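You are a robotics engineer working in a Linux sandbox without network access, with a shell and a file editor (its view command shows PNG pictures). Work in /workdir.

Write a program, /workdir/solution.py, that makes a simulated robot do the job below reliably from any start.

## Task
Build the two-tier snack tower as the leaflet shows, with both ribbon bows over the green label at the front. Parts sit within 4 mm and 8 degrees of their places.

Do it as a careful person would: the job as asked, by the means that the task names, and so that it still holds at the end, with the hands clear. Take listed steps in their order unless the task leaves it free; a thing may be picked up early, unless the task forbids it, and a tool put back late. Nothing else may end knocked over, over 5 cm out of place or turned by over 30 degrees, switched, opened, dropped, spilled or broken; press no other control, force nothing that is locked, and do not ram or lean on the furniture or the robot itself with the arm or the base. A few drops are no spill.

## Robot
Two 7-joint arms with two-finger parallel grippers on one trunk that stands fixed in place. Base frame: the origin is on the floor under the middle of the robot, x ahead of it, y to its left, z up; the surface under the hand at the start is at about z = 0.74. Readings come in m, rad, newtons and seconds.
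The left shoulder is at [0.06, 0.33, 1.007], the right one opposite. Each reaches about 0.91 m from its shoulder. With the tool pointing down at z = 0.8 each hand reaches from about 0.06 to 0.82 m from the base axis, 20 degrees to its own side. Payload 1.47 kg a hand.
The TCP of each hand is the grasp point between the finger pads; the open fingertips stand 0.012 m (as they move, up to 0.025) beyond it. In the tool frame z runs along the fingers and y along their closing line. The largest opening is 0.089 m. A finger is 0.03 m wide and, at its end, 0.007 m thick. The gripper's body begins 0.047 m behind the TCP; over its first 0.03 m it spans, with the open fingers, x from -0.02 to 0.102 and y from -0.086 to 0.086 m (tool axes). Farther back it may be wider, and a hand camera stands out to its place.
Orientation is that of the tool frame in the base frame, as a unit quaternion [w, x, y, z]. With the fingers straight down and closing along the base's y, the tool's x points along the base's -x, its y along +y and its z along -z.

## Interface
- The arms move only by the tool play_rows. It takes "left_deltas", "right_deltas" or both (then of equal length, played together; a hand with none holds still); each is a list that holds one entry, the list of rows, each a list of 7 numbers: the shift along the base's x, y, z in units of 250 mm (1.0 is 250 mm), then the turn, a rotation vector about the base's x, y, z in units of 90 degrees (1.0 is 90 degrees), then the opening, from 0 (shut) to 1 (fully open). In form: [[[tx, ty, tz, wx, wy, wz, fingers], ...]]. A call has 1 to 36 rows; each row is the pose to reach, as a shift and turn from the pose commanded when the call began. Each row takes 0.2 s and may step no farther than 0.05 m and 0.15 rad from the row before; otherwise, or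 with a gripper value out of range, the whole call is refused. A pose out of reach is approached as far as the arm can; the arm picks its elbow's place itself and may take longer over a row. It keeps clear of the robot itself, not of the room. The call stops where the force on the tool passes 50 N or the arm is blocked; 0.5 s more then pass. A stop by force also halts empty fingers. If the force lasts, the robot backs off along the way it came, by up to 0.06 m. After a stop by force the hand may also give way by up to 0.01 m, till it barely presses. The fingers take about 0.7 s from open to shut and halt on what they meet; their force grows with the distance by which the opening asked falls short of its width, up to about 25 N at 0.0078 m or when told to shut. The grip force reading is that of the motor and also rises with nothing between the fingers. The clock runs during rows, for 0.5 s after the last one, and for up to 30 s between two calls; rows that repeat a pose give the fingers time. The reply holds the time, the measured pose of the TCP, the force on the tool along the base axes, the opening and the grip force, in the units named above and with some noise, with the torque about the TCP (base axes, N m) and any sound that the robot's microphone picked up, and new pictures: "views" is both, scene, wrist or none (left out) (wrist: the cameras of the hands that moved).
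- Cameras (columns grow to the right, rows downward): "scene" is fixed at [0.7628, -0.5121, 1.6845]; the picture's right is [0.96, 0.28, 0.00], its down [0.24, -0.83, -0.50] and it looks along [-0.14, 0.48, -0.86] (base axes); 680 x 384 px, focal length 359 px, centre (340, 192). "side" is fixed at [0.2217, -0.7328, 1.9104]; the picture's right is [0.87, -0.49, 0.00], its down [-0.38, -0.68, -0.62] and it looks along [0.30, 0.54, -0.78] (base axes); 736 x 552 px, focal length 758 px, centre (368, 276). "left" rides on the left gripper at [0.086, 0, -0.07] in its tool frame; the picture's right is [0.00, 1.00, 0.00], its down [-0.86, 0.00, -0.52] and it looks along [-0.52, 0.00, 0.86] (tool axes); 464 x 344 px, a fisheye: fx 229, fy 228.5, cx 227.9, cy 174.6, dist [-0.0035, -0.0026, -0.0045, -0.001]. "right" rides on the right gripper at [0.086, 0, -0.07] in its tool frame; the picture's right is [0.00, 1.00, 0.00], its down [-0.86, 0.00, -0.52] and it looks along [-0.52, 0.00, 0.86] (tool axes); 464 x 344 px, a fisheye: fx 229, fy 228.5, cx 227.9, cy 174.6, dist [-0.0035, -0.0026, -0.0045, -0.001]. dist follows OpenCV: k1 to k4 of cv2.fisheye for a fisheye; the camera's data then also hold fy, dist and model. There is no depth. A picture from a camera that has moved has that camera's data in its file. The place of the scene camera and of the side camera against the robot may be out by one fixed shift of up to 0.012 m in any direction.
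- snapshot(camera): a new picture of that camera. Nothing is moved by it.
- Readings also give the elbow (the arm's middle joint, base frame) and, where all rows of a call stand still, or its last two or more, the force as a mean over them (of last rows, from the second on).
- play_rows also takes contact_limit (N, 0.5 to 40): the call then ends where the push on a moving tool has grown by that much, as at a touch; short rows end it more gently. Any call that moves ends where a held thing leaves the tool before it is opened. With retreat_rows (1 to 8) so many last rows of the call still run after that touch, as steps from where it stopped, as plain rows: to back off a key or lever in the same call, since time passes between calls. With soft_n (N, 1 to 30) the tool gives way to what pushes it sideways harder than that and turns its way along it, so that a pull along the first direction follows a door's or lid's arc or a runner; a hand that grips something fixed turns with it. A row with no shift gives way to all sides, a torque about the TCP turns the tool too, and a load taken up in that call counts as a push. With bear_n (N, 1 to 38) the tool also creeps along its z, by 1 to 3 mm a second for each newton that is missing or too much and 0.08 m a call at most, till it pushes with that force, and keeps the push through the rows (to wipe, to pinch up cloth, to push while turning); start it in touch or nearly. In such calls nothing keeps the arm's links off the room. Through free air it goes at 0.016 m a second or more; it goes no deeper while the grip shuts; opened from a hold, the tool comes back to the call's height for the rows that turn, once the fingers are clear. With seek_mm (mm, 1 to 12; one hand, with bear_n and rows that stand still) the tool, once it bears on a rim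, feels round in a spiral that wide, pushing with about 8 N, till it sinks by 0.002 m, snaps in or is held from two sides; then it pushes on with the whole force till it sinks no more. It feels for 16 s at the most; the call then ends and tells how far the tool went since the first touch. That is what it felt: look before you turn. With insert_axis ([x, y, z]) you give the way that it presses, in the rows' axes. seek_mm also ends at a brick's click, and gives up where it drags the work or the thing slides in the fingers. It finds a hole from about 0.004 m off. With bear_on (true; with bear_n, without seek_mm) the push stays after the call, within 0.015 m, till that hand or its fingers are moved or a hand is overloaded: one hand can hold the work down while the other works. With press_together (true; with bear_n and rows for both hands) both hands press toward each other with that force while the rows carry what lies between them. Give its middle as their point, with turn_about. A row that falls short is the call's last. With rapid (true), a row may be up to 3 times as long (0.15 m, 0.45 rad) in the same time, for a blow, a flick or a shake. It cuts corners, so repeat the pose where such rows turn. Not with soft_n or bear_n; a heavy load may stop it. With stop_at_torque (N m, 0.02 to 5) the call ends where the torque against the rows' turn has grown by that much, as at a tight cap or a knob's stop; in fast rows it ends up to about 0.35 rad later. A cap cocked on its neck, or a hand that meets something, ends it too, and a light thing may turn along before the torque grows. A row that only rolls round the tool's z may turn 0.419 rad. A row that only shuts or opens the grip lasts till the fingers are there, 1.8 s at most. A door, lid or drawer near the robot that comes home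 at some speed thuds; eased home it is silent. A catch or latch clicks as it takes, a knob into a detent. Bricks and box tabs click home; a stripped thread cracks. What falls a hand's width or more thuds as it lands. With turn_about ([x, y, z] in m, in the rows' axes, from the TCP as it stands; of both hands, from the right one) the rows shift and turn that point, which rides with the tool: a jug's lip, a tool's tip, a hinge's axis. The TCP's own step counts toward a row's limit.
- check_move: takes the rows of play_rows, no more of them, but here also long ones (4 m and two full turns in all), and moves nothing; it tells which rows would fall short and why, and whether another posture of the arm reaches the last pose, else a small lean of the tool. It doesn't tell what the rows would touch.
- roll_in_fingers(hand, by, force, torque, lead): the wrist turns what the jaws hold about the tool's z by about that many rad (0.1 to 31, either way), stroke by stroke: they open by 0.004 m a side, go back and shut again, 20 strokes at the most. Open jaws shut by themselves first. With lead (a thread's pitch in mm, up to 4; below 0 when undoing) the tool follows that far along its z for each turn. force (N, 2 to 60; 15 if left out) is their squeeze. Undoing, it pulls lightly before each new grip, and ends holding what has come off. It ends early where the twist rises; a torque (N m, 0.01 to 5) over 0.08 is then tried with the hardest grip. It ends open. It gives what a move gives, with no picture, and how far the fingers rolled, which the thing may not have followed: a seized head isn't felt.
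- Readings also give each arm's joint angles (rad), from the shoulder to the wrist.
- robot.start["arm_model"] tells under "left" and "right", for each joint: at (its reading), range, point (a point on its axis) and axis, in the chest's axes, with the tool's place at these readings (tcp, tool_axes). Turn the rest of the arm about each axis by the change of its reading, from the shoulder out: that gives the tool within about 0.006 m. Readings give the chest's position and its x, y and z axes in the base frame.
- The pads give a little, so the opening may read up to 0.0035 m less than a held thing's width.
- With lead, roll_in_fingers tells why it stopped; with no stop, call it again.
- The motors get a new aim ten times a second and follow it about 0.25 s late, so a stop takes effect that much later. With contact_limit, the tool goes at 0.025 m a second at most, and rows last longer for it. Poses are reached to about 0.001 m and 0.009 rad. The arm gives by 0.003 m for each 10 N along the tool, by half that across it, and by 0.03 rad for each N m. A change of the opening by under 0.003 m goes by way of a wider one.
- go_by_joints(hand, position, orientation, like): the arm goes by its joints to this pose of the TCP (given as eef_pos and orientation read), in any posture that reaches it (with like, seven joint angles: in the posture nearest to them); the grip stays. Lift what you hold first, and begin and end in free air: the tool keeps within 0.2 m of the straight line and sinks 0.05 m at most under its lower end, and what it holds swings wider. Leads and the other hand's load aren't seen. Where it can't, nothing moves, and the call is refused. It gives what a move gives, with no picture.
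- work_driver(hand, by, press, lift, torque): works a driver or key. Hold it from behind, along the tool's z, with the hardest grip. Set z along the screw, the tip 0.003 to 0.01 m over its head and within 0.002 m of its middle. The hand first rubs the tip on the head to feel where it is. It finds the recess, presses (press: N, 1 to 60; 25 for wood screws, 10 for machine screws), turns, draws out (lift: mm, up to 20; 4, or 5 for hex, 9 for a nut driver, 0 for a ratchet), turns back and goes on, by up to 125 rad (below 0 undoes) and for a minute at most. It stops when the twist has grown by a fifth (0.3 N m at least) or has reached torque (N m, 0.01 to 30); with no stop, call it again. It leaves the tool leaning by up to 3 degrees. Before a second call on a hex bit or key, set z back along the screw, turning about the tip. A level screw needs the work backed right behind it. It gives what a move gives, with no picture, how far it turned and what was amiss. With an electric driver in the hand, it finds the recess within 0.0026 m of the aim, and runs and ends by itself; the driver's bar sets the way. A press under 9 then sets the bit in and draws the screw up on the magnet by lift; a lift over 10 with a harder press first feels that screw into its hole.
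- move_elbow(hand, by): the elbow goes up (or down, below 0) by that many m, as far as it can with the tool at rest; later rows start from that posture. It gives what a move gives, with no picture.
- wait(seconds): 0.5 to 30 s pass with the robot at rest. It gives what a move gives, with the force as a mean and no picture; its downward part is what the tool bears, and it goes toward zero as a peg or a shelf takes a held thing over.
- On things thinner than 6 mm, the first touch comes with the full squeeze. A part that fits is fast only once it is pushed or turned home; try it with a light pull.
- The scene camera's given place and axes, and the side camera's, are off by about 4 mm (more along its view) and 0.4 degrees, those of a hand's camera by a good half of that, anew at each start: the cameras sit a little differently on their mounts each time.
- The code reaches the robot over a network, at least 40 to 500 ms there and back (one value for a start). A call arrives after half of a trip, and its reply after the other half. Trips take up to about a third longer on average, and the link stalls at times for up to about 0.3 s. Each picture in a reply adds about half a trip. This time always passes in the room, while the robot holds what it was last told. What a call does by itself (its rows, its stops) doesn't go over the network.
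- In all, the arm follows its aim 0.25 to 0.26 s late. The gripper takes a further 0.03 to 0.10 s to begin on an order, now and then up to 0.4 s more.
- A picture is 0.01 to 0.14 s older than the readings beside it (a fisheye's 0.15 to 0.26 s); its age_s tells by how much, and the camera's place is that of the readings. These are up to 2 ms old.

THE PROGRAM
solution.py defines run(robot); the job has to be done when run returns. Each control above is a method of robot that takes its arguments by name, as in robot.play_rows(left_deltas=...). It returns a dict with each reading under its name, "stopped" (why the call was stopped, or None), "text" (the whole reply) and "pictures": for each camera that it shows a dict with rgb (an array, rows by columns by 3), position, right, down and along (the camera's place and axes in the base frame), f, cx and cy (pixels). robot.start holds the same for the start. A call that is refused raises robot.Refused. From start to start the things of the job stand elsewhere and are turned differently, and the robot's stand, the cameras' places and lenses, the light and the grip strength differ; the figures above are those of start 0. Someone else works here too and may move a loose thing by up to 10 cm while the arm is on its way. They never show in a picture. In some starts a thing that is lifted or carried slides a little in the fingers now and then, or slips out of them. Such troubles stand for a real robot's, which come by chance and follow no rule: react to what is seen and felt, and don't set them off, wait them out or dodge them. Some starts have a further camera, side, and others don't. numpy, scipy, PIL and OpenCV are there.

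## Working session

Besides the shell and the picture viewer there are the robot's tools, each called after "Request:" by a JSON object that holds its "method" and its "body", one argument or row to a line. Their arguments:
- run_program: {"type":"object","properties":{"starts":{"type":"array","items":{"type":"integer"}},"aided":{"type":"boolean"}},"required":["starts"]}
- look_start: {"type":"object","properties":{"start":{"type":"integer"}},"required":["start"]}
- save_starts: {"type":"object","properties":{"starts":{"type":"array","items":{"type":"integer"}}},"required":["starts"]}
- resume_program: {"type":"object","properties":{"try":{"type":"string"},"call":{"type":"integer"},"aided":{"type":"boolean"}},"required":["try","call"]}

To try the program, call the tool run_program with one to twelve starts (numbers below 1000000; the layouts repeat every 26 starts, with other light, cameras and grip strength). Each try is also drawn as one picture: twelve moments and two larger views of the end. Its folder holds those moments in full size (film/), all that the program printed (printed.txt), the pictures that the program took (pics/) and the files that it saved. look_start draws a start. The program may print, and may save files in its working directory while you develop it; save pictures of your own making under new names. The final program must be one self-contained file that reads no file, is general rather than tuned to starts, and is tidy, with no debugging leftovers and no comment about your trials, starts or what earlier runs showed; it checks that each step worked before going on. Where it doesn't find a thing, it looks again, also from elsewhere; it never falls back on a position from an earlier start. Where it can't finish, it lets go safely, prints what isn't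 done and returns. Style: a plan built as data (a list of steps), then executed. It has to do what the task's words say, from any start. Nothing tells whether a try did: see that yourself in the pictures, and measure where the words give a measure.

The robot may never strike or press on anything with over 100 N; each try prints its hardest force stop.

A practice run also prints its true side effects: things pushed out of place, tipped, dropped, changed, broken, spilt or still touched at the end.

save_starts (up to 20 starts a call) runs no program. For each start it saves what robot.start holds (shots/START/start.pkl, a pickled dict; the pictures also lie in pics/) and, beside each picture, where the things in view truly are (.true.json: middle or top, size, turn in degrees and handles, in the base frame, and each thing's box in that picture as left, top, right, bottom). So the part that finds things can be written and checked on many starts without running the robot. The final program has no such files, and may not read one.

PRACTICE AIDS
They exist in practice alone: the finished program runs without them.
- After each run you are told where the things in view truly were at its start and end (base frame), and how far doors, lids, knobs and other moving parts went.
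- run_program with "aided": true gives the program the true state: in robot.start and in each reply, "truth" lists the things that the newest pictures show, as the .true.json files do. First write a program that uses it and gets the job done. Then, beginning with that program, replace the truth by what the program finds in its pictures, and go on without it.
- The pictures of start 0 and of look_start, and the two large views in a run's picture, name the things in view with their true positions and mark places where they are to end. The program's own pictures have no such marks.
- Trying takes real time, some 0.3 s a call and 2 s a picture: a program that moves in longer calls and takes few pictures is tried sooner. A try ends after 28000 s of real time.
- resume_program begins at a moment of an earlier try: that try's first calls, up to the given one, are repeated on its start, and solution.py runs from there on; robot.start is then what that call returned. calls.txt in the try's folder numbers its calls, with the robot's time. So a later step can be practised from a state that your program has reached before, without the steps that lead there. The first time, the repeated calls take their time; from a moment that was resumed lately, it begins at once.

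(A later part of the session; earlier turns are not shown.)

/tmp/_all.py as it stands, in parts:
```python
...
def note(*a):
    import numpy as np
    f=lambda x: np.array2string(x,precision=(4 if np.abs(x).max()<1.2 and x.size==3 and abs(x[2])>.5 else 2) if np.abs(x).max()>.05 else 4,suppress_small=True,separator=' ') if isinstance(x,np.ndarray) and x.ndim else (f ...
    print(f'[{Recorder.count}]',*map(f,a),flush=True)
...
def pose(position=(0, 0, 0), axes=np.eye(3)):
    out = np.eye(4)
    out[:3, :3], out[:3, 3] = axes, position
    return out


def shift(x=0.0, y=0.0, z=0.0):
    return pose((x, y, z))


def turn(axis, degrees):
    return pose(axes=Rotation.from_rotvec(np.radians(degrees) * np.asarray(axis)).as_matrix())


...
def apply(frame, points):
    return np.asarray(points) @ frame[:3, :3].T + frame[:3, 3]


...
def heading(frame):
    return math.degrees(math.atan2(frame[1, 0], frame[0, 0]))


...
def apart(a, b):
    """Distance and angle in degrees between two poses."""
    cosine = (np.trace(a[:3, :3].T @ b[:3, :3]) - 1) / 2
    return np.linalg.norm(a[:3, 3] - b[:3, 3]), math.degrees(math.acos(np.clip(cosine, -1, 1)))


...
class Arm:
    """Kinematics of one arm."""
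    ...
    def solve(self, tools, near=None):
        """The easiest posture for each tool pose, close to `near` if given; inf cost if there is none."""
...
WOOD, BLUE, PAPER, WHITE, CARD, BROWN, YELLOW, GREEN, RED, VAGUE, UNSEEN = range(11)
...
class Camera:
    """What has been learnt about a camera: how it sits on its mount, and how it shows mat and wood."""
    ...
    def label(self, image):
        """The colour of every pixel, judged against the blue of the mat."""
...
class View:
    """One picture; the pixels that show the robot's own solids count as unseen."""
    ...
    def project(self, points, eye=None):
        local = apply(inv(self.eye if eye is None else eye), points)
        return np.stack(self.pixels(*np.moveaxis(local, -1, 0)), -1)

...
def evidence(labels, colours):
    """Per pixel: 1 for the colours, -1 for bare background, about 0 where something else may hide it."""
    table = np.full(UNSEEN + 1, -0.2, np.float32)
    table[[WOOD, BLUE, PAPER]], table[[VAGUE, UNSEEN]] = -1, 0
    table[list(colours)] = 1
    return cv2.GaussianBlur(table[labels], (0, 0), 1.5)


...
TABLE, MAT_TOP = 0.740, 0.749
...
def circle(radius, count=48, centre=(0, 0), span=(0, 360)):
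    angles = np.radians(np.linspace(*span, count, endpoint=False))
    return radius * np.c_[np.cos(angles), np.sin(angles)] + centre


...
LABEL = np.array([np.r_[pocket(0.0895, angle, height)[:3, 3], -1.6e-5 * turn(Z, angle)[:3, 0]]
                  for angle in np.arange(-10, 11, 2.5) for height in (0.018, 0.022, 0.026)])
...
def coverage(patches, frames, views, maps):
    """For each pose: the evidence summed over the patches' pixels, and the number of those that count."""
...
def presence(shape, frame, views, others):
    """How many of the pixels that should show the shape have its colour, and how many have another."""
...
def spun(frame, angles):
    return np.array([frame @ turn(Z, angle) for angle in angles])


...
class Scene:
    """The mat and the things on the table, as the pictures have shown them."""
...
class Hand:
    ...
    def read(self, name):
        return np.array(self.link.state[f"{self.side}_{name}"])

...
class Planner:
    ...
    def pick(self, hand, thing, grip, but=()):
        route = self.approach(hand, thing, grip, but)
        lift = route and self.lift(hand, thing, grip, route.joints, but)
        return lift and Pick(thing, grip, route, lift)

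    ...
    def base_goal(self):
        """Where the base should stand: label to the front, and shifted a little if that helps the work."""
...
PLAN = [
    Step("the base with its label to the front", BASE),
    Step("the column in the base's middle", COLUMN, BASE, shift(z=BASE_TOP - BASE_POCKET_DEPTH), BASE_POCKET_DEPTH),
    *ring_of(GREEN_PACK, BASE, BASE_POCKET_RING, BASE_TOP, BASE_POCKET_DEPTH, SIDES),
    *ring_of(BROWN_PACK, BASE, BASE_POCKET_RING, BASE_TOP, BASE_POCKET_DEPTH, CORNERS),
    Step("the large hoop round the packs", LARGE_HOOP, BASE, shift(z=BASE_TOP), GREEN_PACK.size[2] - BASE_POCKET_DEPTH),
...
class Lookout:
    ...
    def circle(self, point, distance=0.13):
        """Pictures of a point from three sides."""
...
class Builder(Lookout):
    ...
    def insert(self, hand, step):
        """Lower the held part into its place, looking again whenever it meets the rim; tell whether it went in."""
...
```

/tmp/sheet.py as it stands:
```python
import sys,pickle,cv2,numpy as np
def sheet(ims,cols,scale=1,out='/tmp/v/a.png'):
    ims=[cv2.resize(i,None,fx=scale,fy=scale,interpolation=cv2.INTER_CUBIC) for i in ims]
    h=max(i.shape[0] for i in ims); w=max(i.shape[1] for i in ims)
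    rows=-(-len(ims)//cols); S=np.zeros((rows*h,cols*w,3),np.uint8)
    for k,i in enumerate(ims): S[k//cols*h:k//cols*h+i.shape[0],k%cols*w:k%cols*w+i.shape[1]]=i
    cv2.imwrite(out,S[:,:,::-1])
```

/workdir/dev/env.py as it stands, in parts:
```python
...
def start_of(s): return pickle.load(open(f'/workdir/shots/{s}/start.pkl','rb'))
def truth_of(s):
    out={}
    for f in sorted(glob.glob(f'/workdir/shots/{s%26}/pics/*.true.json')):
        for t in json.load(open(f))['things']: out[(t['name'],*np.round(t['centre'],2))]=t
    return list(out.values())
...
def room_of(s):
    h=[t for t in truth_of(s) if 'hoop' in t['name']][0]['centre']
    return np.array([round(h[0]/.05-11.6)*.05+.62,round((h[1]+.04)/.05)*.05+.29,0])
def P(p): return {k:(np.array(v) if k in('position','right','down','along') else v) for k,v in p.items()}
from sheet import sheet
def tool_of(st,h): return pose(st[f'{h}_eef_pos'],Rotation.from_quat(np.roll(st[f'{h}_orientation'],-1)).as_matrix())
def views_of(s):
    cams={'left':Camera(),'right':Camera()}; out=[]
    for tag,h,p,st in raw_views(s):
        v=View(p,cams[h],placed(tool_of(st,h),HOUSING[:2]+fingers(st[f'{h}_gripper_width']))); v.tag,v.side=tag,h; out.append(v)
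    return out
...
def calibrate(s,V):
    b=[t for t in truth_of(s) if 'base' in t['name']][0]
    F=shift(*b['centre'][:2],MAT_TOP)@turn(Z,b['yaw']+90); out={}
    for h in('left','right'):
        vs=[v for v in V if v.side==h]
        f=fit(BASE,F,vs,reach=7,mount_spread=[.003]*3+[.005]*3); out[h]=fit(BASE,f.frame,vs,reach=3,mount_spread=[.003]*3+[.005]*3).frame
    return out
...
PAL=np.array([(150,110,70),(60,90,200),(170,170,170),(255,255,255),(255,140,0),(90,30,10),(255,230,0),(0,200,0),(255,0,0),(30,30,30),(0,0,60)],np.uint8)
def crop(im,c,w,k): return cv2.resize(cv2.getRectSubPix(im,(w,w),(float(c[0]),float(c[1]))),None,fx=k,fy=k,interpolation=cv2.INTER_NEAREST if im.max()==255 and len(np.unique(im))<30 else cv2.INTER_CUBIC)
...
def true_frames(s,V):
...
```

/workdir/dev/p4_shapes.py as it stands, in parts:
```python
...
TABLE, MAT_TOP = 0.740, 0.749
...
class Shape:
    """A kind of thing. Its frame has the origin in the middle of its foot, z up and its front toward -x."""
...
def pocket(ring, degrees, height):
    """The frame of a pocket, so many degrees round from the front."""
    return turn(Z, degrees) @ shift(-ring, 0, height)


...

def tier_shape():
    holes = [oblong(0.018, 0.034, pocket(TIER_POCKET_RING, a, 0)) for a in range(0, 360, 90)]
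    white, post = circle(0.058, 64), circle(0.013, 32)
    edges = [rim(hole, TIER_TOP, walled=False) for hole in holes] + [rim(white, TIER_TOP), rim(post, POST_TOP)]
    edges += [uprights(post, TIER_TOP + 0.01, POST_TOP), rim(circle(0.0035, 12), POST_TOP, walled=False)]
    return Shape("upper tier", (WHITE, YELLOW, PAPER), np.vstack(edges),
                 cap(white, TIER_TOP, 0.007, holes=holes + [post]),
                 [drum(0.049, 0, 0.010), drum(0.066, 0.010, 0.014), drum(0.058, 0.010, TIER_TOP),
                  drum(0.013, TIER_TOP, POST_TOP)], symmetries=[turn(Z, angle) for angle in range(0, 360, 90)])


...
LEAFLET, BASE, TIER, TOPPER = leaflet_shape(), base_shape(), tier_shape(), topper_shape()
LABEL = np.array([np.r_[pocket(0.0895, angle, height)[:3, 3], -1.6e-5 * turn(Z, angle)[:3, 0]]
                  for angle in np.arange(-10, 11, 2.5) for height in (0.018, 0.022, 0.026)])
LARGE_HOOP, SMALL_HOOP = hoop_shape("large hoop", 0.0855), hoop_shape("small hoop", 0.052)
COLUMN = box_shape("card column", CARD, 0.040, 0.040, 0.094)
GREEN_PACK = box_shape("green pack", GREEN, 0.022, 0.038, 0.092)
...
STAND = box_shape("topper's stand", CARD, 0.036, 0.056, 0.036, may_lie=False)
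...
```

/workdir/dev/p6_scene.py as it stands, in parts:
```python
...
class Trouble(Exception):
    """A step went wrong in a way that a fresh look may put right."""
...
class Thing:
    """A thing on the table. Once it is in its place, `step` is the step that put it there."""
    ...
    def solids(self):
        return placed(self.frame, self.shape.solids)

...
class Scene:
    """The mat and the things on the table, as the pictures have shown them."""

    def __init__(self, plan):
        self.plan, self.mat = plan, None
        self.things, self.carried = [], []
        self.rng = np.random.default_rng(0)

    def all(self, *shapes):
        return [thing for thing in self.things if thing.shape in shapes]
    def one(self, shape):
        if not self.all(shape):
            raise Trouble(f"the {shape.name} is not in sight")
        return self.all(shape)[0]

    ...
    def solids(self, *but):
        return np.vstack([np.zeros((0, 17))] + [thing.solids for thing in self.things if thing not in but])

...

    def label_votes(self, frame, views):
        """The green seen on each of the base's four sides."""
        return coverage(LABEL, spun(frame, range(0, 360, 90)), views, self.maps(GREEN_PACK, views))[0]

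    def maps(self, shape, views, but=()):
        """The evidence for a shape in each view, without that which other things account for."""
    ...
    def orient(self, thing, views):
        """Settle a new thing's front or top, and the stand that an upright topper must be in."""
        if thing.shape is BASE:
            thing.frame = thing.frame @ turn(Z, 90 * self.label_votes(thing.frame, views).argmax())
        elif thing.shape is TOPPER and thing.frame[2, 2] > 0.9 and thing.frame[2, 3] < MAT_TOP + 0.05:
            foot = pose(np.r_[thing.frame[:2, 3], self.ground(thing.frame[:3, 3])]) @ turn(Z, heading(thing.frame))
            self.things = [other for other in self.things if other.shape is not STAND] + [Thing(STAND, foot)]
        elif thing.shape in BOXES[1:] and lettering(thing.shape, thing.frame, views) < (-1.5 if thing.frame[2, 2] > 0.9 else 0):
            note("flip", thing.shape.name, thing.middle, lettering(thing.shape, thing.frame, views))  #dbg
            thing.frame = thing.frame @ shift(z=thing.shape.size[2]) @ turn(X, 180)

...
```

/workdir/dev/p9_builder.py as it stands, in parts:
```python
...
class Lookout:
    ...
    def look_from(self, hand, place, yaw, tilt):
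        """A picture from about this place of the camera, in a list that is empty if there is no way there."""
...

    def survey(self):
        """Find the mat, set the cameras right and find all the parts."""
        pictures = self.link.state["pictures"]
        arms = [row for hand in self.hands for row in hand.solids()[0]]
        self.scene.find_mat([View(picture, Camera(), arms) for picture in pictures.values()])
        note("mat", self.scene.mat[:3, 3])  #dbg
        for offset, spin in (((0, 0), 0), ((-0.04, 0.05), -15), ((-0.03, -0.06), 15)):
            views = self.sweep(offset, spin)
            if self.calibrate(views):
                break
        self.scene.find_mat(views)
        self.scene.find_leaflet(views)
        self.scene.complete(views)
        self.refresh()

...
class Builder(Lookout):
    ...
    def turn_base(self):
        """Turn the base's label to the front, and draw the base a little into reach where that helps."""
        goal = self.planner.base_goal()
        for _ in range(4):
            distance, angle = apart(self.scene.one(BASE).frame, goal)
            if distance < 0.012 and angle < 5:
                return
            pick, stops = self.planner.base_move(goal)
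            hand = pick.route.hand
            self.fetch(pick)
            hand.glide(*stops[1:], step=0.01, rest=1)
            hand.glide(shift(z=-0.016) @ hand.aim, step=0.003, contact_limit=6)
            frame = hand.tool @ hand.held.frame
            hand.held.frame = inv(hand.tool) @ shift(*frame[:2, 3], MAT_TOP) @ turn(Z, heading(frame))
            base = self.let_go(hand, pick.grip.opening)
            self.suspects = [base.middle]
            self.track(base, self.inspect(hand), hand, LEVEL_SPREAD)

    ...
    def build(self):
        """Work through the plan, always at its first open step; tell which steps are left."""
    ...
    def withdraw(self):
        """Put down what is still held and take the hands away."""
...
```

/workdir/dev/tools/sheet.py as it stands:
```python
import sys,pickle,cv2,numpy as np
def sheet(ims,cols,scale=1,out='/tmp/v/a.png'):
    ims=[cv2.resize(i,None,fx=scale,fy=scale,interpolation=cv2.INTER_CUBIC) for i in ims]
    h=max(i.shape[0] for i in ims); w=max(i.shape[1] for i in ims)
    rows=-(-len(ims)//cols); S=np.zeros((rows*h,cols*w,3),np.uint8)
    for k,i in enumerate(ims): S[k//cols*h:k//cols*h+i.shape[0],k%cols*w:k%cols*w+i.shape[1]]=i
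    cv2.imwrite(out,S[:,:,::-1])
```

```bash
cd /workdir/dev; cat > /tmp/t1.py <<'E'
import sys; sys.path.insert(0,'/workdir/dev')
from env import *
ims=[]
for s in (4,9,14,22,5):
    V=views_of(s); calibrate(s,V); S=Scene(PLAN)
    b=[t for t in truth_of(s) if 'base' in t['name']][0]
    F=shift(*b['centre'][:2],MAT_TOP)@turn(Z,b['yaw']+90)
    maps=[evidence(v.labels,(GREEN,)) for v in V]
    print(s,coverage(LABEL,spun(F,range(0,360,90)),V,maps))
    p=apply(F,(-.0895,0,.022))
    ar=[coverage(LABEL,F,[v],[np.ones_like(m)])[0][0] for v,m in zip(V,maps)]
    for k in np.argsort(ar)[::-1][:3]:
        v=V[k]; c=v.project(p[None])[0]; im=v.image.copy(); 
        a=crop(im,c,60,4); 
        for q in (v.project(apply(F,LABEL[:,:3]))-c+30)*4: cv2.circle(a,tuple(q.astype(int).tolist()),1,(255,0,255),-1)
        ims+= [a,crop(PAL[v.labels],c.round(),60,4)]
sheet(ims,6)
E
python3 /tmp/t1.py
```

```text
4 (array([ -23.8181, -124.6471,  -13.573 , -225.0022]), array([ 78.0397, 144.2853,  24.3466, 248.2693]))
9 (array([ -32.6874, -144.4834,  -11.9099, -252.8022]), array([ 55.3368, 165.7418,  23.0469, 282.8622]))
14 (array([ -25.9778, -140.3621,  -14.3841, -253.699 ]), array([ 47.1287, 162.5704,  25.7396, 281.7205]))
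22 (array([ -10.0875, -137.026 ,  -12.4061, -237.5831]), array([ 80.7288, 157.7176,  23.6486, 253.5294]))
5 (array([ 103.4274, -183.885 ,   -1.3591,  -83.2803]), array([159.4546, 206.2192,   2.7182, 101.7165]))
```

View /tmp/v/a.png

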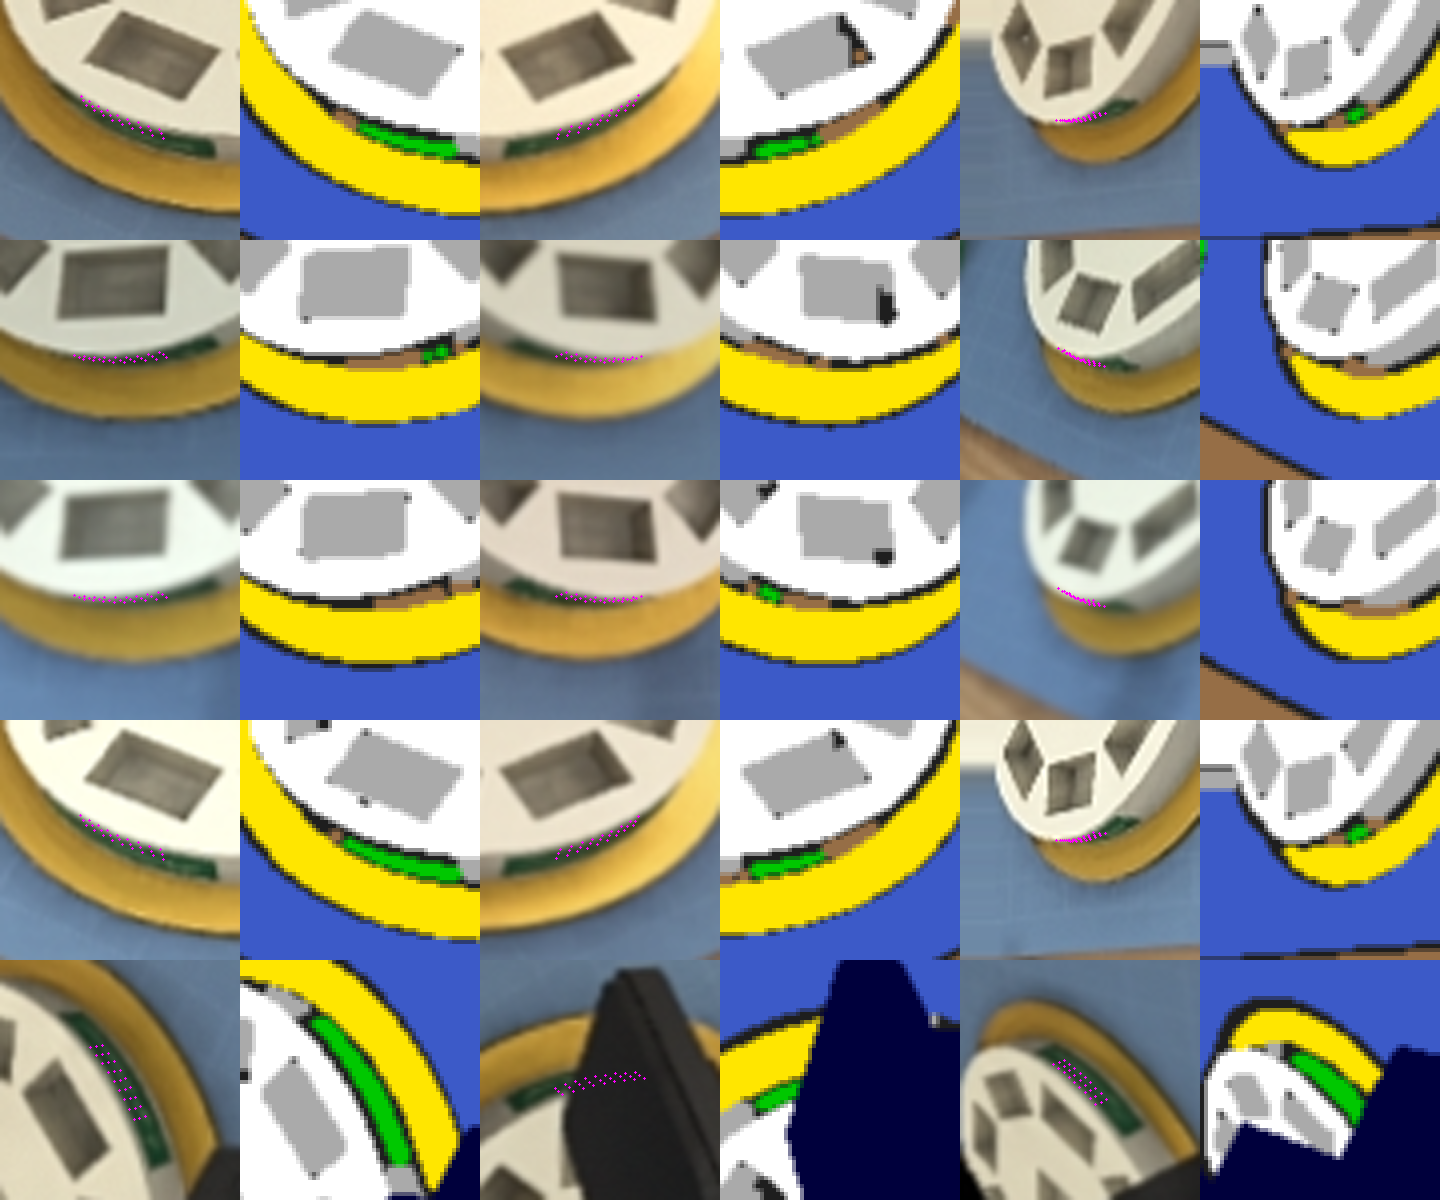

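```bash
cd /workdir/dev; python3 - <<'E'
import re
def sub(f,a,b,n=1):
    s=open(f).read(); assert s.count(a)>=1,(f,a); open(f,'w').write(s.replace(a,b) if n==0 else s.replace(a,b,n))
sub('p4_shapes.py','''LABEL = np.array([np.r_[pocket(0.0895, angle, height)[:3, 3], -1.6e-5 * turn(Z, angle)[:3, 0]]
                  for angle in np.arange(-10, 11, 2.5) for height in (0.018, 0.022, 0.026)])
''','''LABEL = label_shape()
''')
sub('p4_shapes.py','''def tier_shape():''','''def label_shape():
    patches = np.array([np.r_[pocket(0.0895, angle, height)[:3, 3], -1.6e-5 * turn(Z, angle)[:3, 0]]
                        for angle in np.arange(-15, 16, 2.5) for height in (0.018, 0.022, 0.026)])
    return Shape("label", (GREEN,), patches, patches, [])


def tier_shape():''')
sub('p6_scene.py','''    def label_votes(self, frame, views):
        """The green seen on each of the base's four sides."""
        return coverage(LABEL, spun(frame, range(0, 360, 90)), views, self.maps(GREEN_PACK, views))[0]

''','')
sub('p6_scene.py','''            thing.frame = thing.frame @ turn(Z, 90 * self.label_votes(thing.frame, views).argmax())
''','''            sides = spun(thing.frame, range(0, 360, 90))
            maps = [(view.labels == GREEN) - 1.0 * np.isin(view.labels, (PAPER, WHITE)) for view in views]
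            thing.frame = sides[coverage(LABEL.patches, sides, views, maps)[0].argmax()]
''')
sub('p9_builder.py','''    def survey(self):''','''    def find_label(self):
        """Look at the base's sides, the likeliest first, until one shows the label."""
        base = self.scene.one(BASE)
        for frame in spun(base.frame, (0, 90, 270, 180)):
            place = apply(frame, (-0.24, 0, 0.27))
            hand = min(self.hands, key=lambda hand: np.linalg.norm(hand.arm.shoulder - place))
            views = self.look_from(hand, place, 0, 30 + 15 * frame[0, 0])
            right, wrong = presence(LABEL, frame, views, self.scene.solids(base))
            note("label", heading(frame), right, wrong)  #dbg
            if right > max(12, 0.5 * wrong):
                base.frame = frame
                return
        self.scene.things.remove(base)
        raise Trouble("the base's label is not in sight")

    def survey(self):''')
sub('p9_builder.py','''        goal = self.planner.base_goal()
        for _ in range(4):
            distance, angle = apart(self.scene.one(BASE).frame, goal)
            if distance < 0.012 and angle < 5:
                return
''','''        self.find_label()
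        goal = self.planner.base_goal()
        for strokes in range(5):
            distance, angle = apart(self.scene.one(BASE).frame, goal)
            if distance < 0.012 and angle < 5:
                return strokes and self.find_label()
''')
E
cat > tools/fake.py <<'E'
"""Planner test: kinematic stand-in robot, perception replaced by the truth."""
import sys,time,traceback; sys.path.insert(0,'/workdir/dev')
from env import *
import env
def layout(s):
    r=room_of(s)
    hp=[t for t in truth_of(s) if 'hoop' in t['name']][0]['centre']; r=np.array([hp[0]+.04-.004,hp[1]+.33,0])
    st=start_of(s); V=[View(P(p),Camera()) for k,p in st['pictures'].items() if k in('scene','side')]
    out=[Thing(sh,f) for sh,f in true_frames(s,V)]
    for t in out:
        if t.frame[2,2]<.7 and (t.frame[:3,2]*[1,1,0])@(t.middle-r)<0: t.frame=t.frame@shift(z=t.shape.size[2])@turn(X,180)
    b=[t for t in truth_of(s) if 'base' in t['name']][0]
    out.append(Thing(BASE,shift(*b['centre'][:2],MAT_TOP)@turn(Z,b['yaw']+90)))
    M=pose(r)
    out+=[Thing(TIER,M@shift(.074,-.19,MAT_TOP)),Thing(LARGE_HOOP,M@shift(-.026,-.33,MAT_TOP)),Thing(SMALL_HOOP,M@shift(-.021,-.33,MAT_TOP)),
          Thing(TOPPER,M@shift(.119,-.343,.786)),Thing(STAND,M@shift(.119,-.343,MAT_TOP)),Thing(LEAFLET,M@shift(.195,0,TABLE))]
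    return M@shift(z=TABLE),out
class Fake:
    class Refused(Exception): pass
    def __init__(s,st):
        s.start=dict(st); s.st={k:v for k,v in st.items() if k!='pictures'}; s.arm={h:Arm(st,h) for h in('left','right')}; s.w=0.03; s.st['stopped']=None; s.floor=None
    def put(s,h,T,q):
        s.st={**s.st,f'{h}_eef_pos':T[:3,3],f'{h}_orientation':np.roll(Rotation.from_matrix(T[:3,:3]).as_quat(),1),f'{h}_joint angles':q}
    def go_by_joints(s,hand,position,orientation,like):
        s.st['clock']+=1+np.abs(np.array(like)-s.st[f'{hand}_joint angles']).max()
        s.put(hand,pose(position,Rotation.from_quat(np.roll(orientation,-1)).as_matrix()),np.array(like)); return s.st
    def play_rows(s,**a):
        h='left' if 'left_deltas' in a else 'right'; T0=tool_of(s.st,h); rows=np.array(a[f'{h}_deltas'][0]); s.st['clock']+=.5+.2*len(rows)
        for r in rows:
            if not np.any(r[:6]): continue
            T=pose(T0[:3,3]+r[:3]*.25,Rotation.from_rotvec(r[3:6]*np.pi/2).as_matrix()@T0[:3,:3])
            (q,),(c,)=s.arm[h].solve(T,s.st[f'{h}_joint angles'])
            if not np.isfinite(c): print('   UNREACHED',h,T[:3,3]); break
            s.put(h,T,q)
        s.st={**s.st,f'{h}_gripper_width':rows[-1,6]*.089 or s.w}; return s.st
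    def snapshot(s,**a): return s.st
class B(Builder):
    def survey(s): s.scene.mat,s.scene.things=layout(s.n)
    def look(s,hand): return None
    def inspect(s,hand): return None
    def track(s,*a): return True
    def measure(s,*a): return 0
    def find_label(s):
        frame=s.scene.one(BASE).frame; place=apply(frame,(-.24,0,.27))
        if not s.look_from(min(s.hands,key=lambda h:np.linalg.norm(h.arm.shoulder-place)),place,0,30+15*frame[0,0]): print('   NOLABELVIEW')
    def refresh(s,*p): pass
    def fetch(s,pick): s.link.robot.w=pick.grip.width; s.picks+=1; return super().fetch(pick)
Scene.orient=lambda *a:None
if __name__=='__main__':
    quiet='-q' in sys.argv
    if quiet:
        def note_(*a):
            if a[0] in('short','refused'): note(*a)
        env.note=note_
    for n in [int(a) for a in sys.argv[1:] if a!='-q']:
        t0=time.process_time(); b=B(Fake(start_of(n))); b.n=n; b.picks=0
        try: left=b.build(); b.withdraw()
        except Exception: traceback.print_exc(); left=['crash']
        print(f'== {n}: left {len(left)} picks {b.picks} cpu {time.process_time()-t0:.0f} clock {b.link.state["clock"]:.0f}',flush=True)
E
export OMP_NUM_THREADS=1 OPENBLAS_NUM_THREADS=1; timeout 550 python3 tools/fake.py 0 2>&1 | grep -v '\] off\|\] now' | head -150
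```

```text
[0] STEP the base with its label to the front 0
[0] STEP the column in the base's middle 8.92
[0] fetch right card column [ 0.504 -0.159  0.796] slant 0 0.04 0.007 1.1e-05
[0] gripped 0 [0. 0. 0.] 0 [-0.3 -0.5  0.1]
[0] INSERT the column in the base's middle [ 0.  0. -2.] 0 [-0.3 -0.5  0.1]
[0] STEP the green pack at the back of the base 31.5
[0] fetch right green pack [0.539 0.165 0.795] slant 0 0.022 0.007 4.72e-06
[0] gripped 0 [0. 0. 0.] 0 [-0.3 -0.5  0.1]
[0] INSERT the green pack at the back of the base [ 0.  0. -2.] 0 [-0.3 -0.5  0.1]
[0] STEP the green pack at the right of the base 50.7
[0] fetch left green pack [0.488 0.314 0.795] slant 0 0.022 0.007 0.000442
[0] gripped 0 [0. 0. 0.] 0 [ 0.  -0.6  0. ]
[0] INSERT the green pack at the right of the base [ 0.  0. -2.] 0 [ 0.  -0.6  0. ]
[0] STEP the green pack at the left of the base 72.2
[0] fetch left green pack [0.772 0.279 0.795] slant 15 0.022 0.007 0.000747
[0] gripped 0 [0. 0. 0.] 0 [ 0.  -0.6  0. ]
[0] INSERT the green pack at the left of the base [ 0.  0. -2.] 0 [ 0.  -0.6  0. ]
[0] STEP the green pack at the front of the base 93.8
[0] fetch right green pack [ 0.75  -0.05   0.795] slant 15 0.038 0.007 0.000166
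[0] gripped 0 [0. 0. 0.] 0 [-0.3 -0.5  0.1]
[0] INSERT the green pack at the front of the base [ 0.  0. -2.] 0 [-0.3 -0.5  0.1]
[0] STEP the brown pack at the back right of the base 116
[0] fetch left brown pack [0.601 0.326 0.795] slant 0 0.022 0.007 7.17e-08
[0] gripped 0 [0. 0. 0.] 0 [ 0.  -0.6  0. ]
[0] INSERT the brown pack at the back right of the base [ 0.  0. -2.] 0 [ 0.  -0.6  0. ]
[0] STEP the brown pack at the back left of the base 137
[0] fetch left brown pack [0.729 0.337 0.795] slant 0 0.022 0.007 8.32e-07
[0] gripped 0 [0. 0. 0.] 0 [ 0.  -0.6  0. ]
[0] INSERT the brown pack at the back left of the base [-0. -0. -2.] 0 [ 0.  -0.6  0. ]
[0] STEP the brown pack at the front right of the base 157
[0] fetch right brown pack [0.459 0.226 0.795] slant 0 0.022 0.007 3.8e-05
[0] gripped 0 [0. 0. 0.] 0 [-0.3 -0.5  0.1]
[0] INSERT the brown pack at the front right of the base [ 0. -0. -2.] 0 [-0.3 -0.5  0.1]
[0] STEP the brown pack at the front left of the base 180
[0] fetch left brown pack [0.844 0.248 0.786] slant 30 0.022 0.007 0.782
[0] gripped 0 [0. 0. 0.] 0 [ 0.  -0.6  0. ]
[0] set down [0.396 0.2   0.74 ] [0. 0. 1.] 30
[0] down at [ 0.  0. -8.]
[0] STEP the brown pack at the front left of the base 206
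[0] fetch left brown pack [0.396 0.2   0.786] slant 1.21e-06 0.022 0.007 2.73e-07
[0] gripped 0 [0. 0. 0.] 0 [ 0.  -0.6  0. ]
[0] INSERT the brown pack at the front left of the base [ 0. -0. -2.] 0 [ 0.  -0.6  0. ]
[0] STEP the large hoop round the packs 224
[0] fetch right large hoop [ 0.581 -0.34   0.762] slant 15 0.058 0.008 2.65
[0] gripped 0 [0. 0. 0.] 0 [-0.3 -0.5  0.1]
[0] INSERT the large hoop round the packs [-0.  0. -2.] 0 [-0.3 -0.5  0.1]
[0] STEP the upper tier on the column 252
[0] fetch right upper tier [ 0.69  -0.2    0.814] slant 0 0.026 0.01 4.16e-07
[0] gripped 0 [0. 0. 0.] 0 [-0.3 -0.5  0.1]
[0] INSERT the upper tier on the column [ 0.  0. -2.] 0 [-0.3 -0.5  0.1]
[0] STEP the toffee bar at the back of the upper tier 272
[0] fetch left toffee bar [0.571 0.268 0.784] slant 0 0.032 0.007 4.92e-06
[0] gripped 0 [0. 0. 0.] 0 [ 0.  -0.6  0. ]
[0] INSERT the toffee bar at the back of the upper tier [ 0.  0. -2.] 0 [ 0.  -0.6  0. ]
[0] STEP the toffee bar at the right of the upper tier 294
[0] fetch left toffee bar [0.665 0.161 0.784] slant 8.54e-07 0.032 0.007 7.23e-06
[0] gripped 0 [0. 0. 0.] 1.21e-06 [ 0.  -0.6  0. ]
[0] INSERT the toffee bar at the right of the upper tier [ 0.  0. -2.] 0 [ 0.  -0.6  0. ]
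[0] STEP the toffee bar at the left of the upper tier 317
[0] fetch right toffee bar [0.334 0.076 0.775] slant 0 0.032 0.007 2.44e-06
[0] gripped 0 [0. 0. 0.] 0 [-0.3 -0.5  0.1]
[0] INSERT the toffee bar at the left of the upper tier [ 0.  0. -2.] 0 [-0.3 -0.5  0.1]
[0] STEP the toffee bar at the front of the upper tier 340
[0] fetch left toffee bar [0.411 0.42  0.775] slant 8.54e-07 0.032 0.007 9.94e-05
[0] gripped 0 [0. 0. 0.] 1.21e-06 [ 0.  -0.6  0. ]
[0] INSERT the toffee bar at the front of the upper tier [ 0.  0. -2.] 0 [ 0.  -0.6  0. ]
[0] STEP the small hoop round the bars 362
[0] fetch right small hoop [ 0.586 -0.34   0.762] slant 15 0.058 0.008 2.41
[0] gripped 0 [0. 0. 0.] 0 [-0.3 -0.5  0.1]
[0] INSERT the small hoop round the bars [ 0.  0. -2.] 0 [-0.3 -0.5  0.1]
[0] STEP the crescent in the post 388
[0] fetch right crescent topper [ 0.735  -0.353   0.8046] slant 0 0.014 0.009 0.473
[0] gripped 0 [0. 0. 0.] 0 [-0.3 -0.5  0.1]
[0] INSERT the crescent in the post [ 0.  0. -2.] 0 [-0.3 -0.5  0.1]
== 0: left 0 picks 18 cpu 6 clock 411
```

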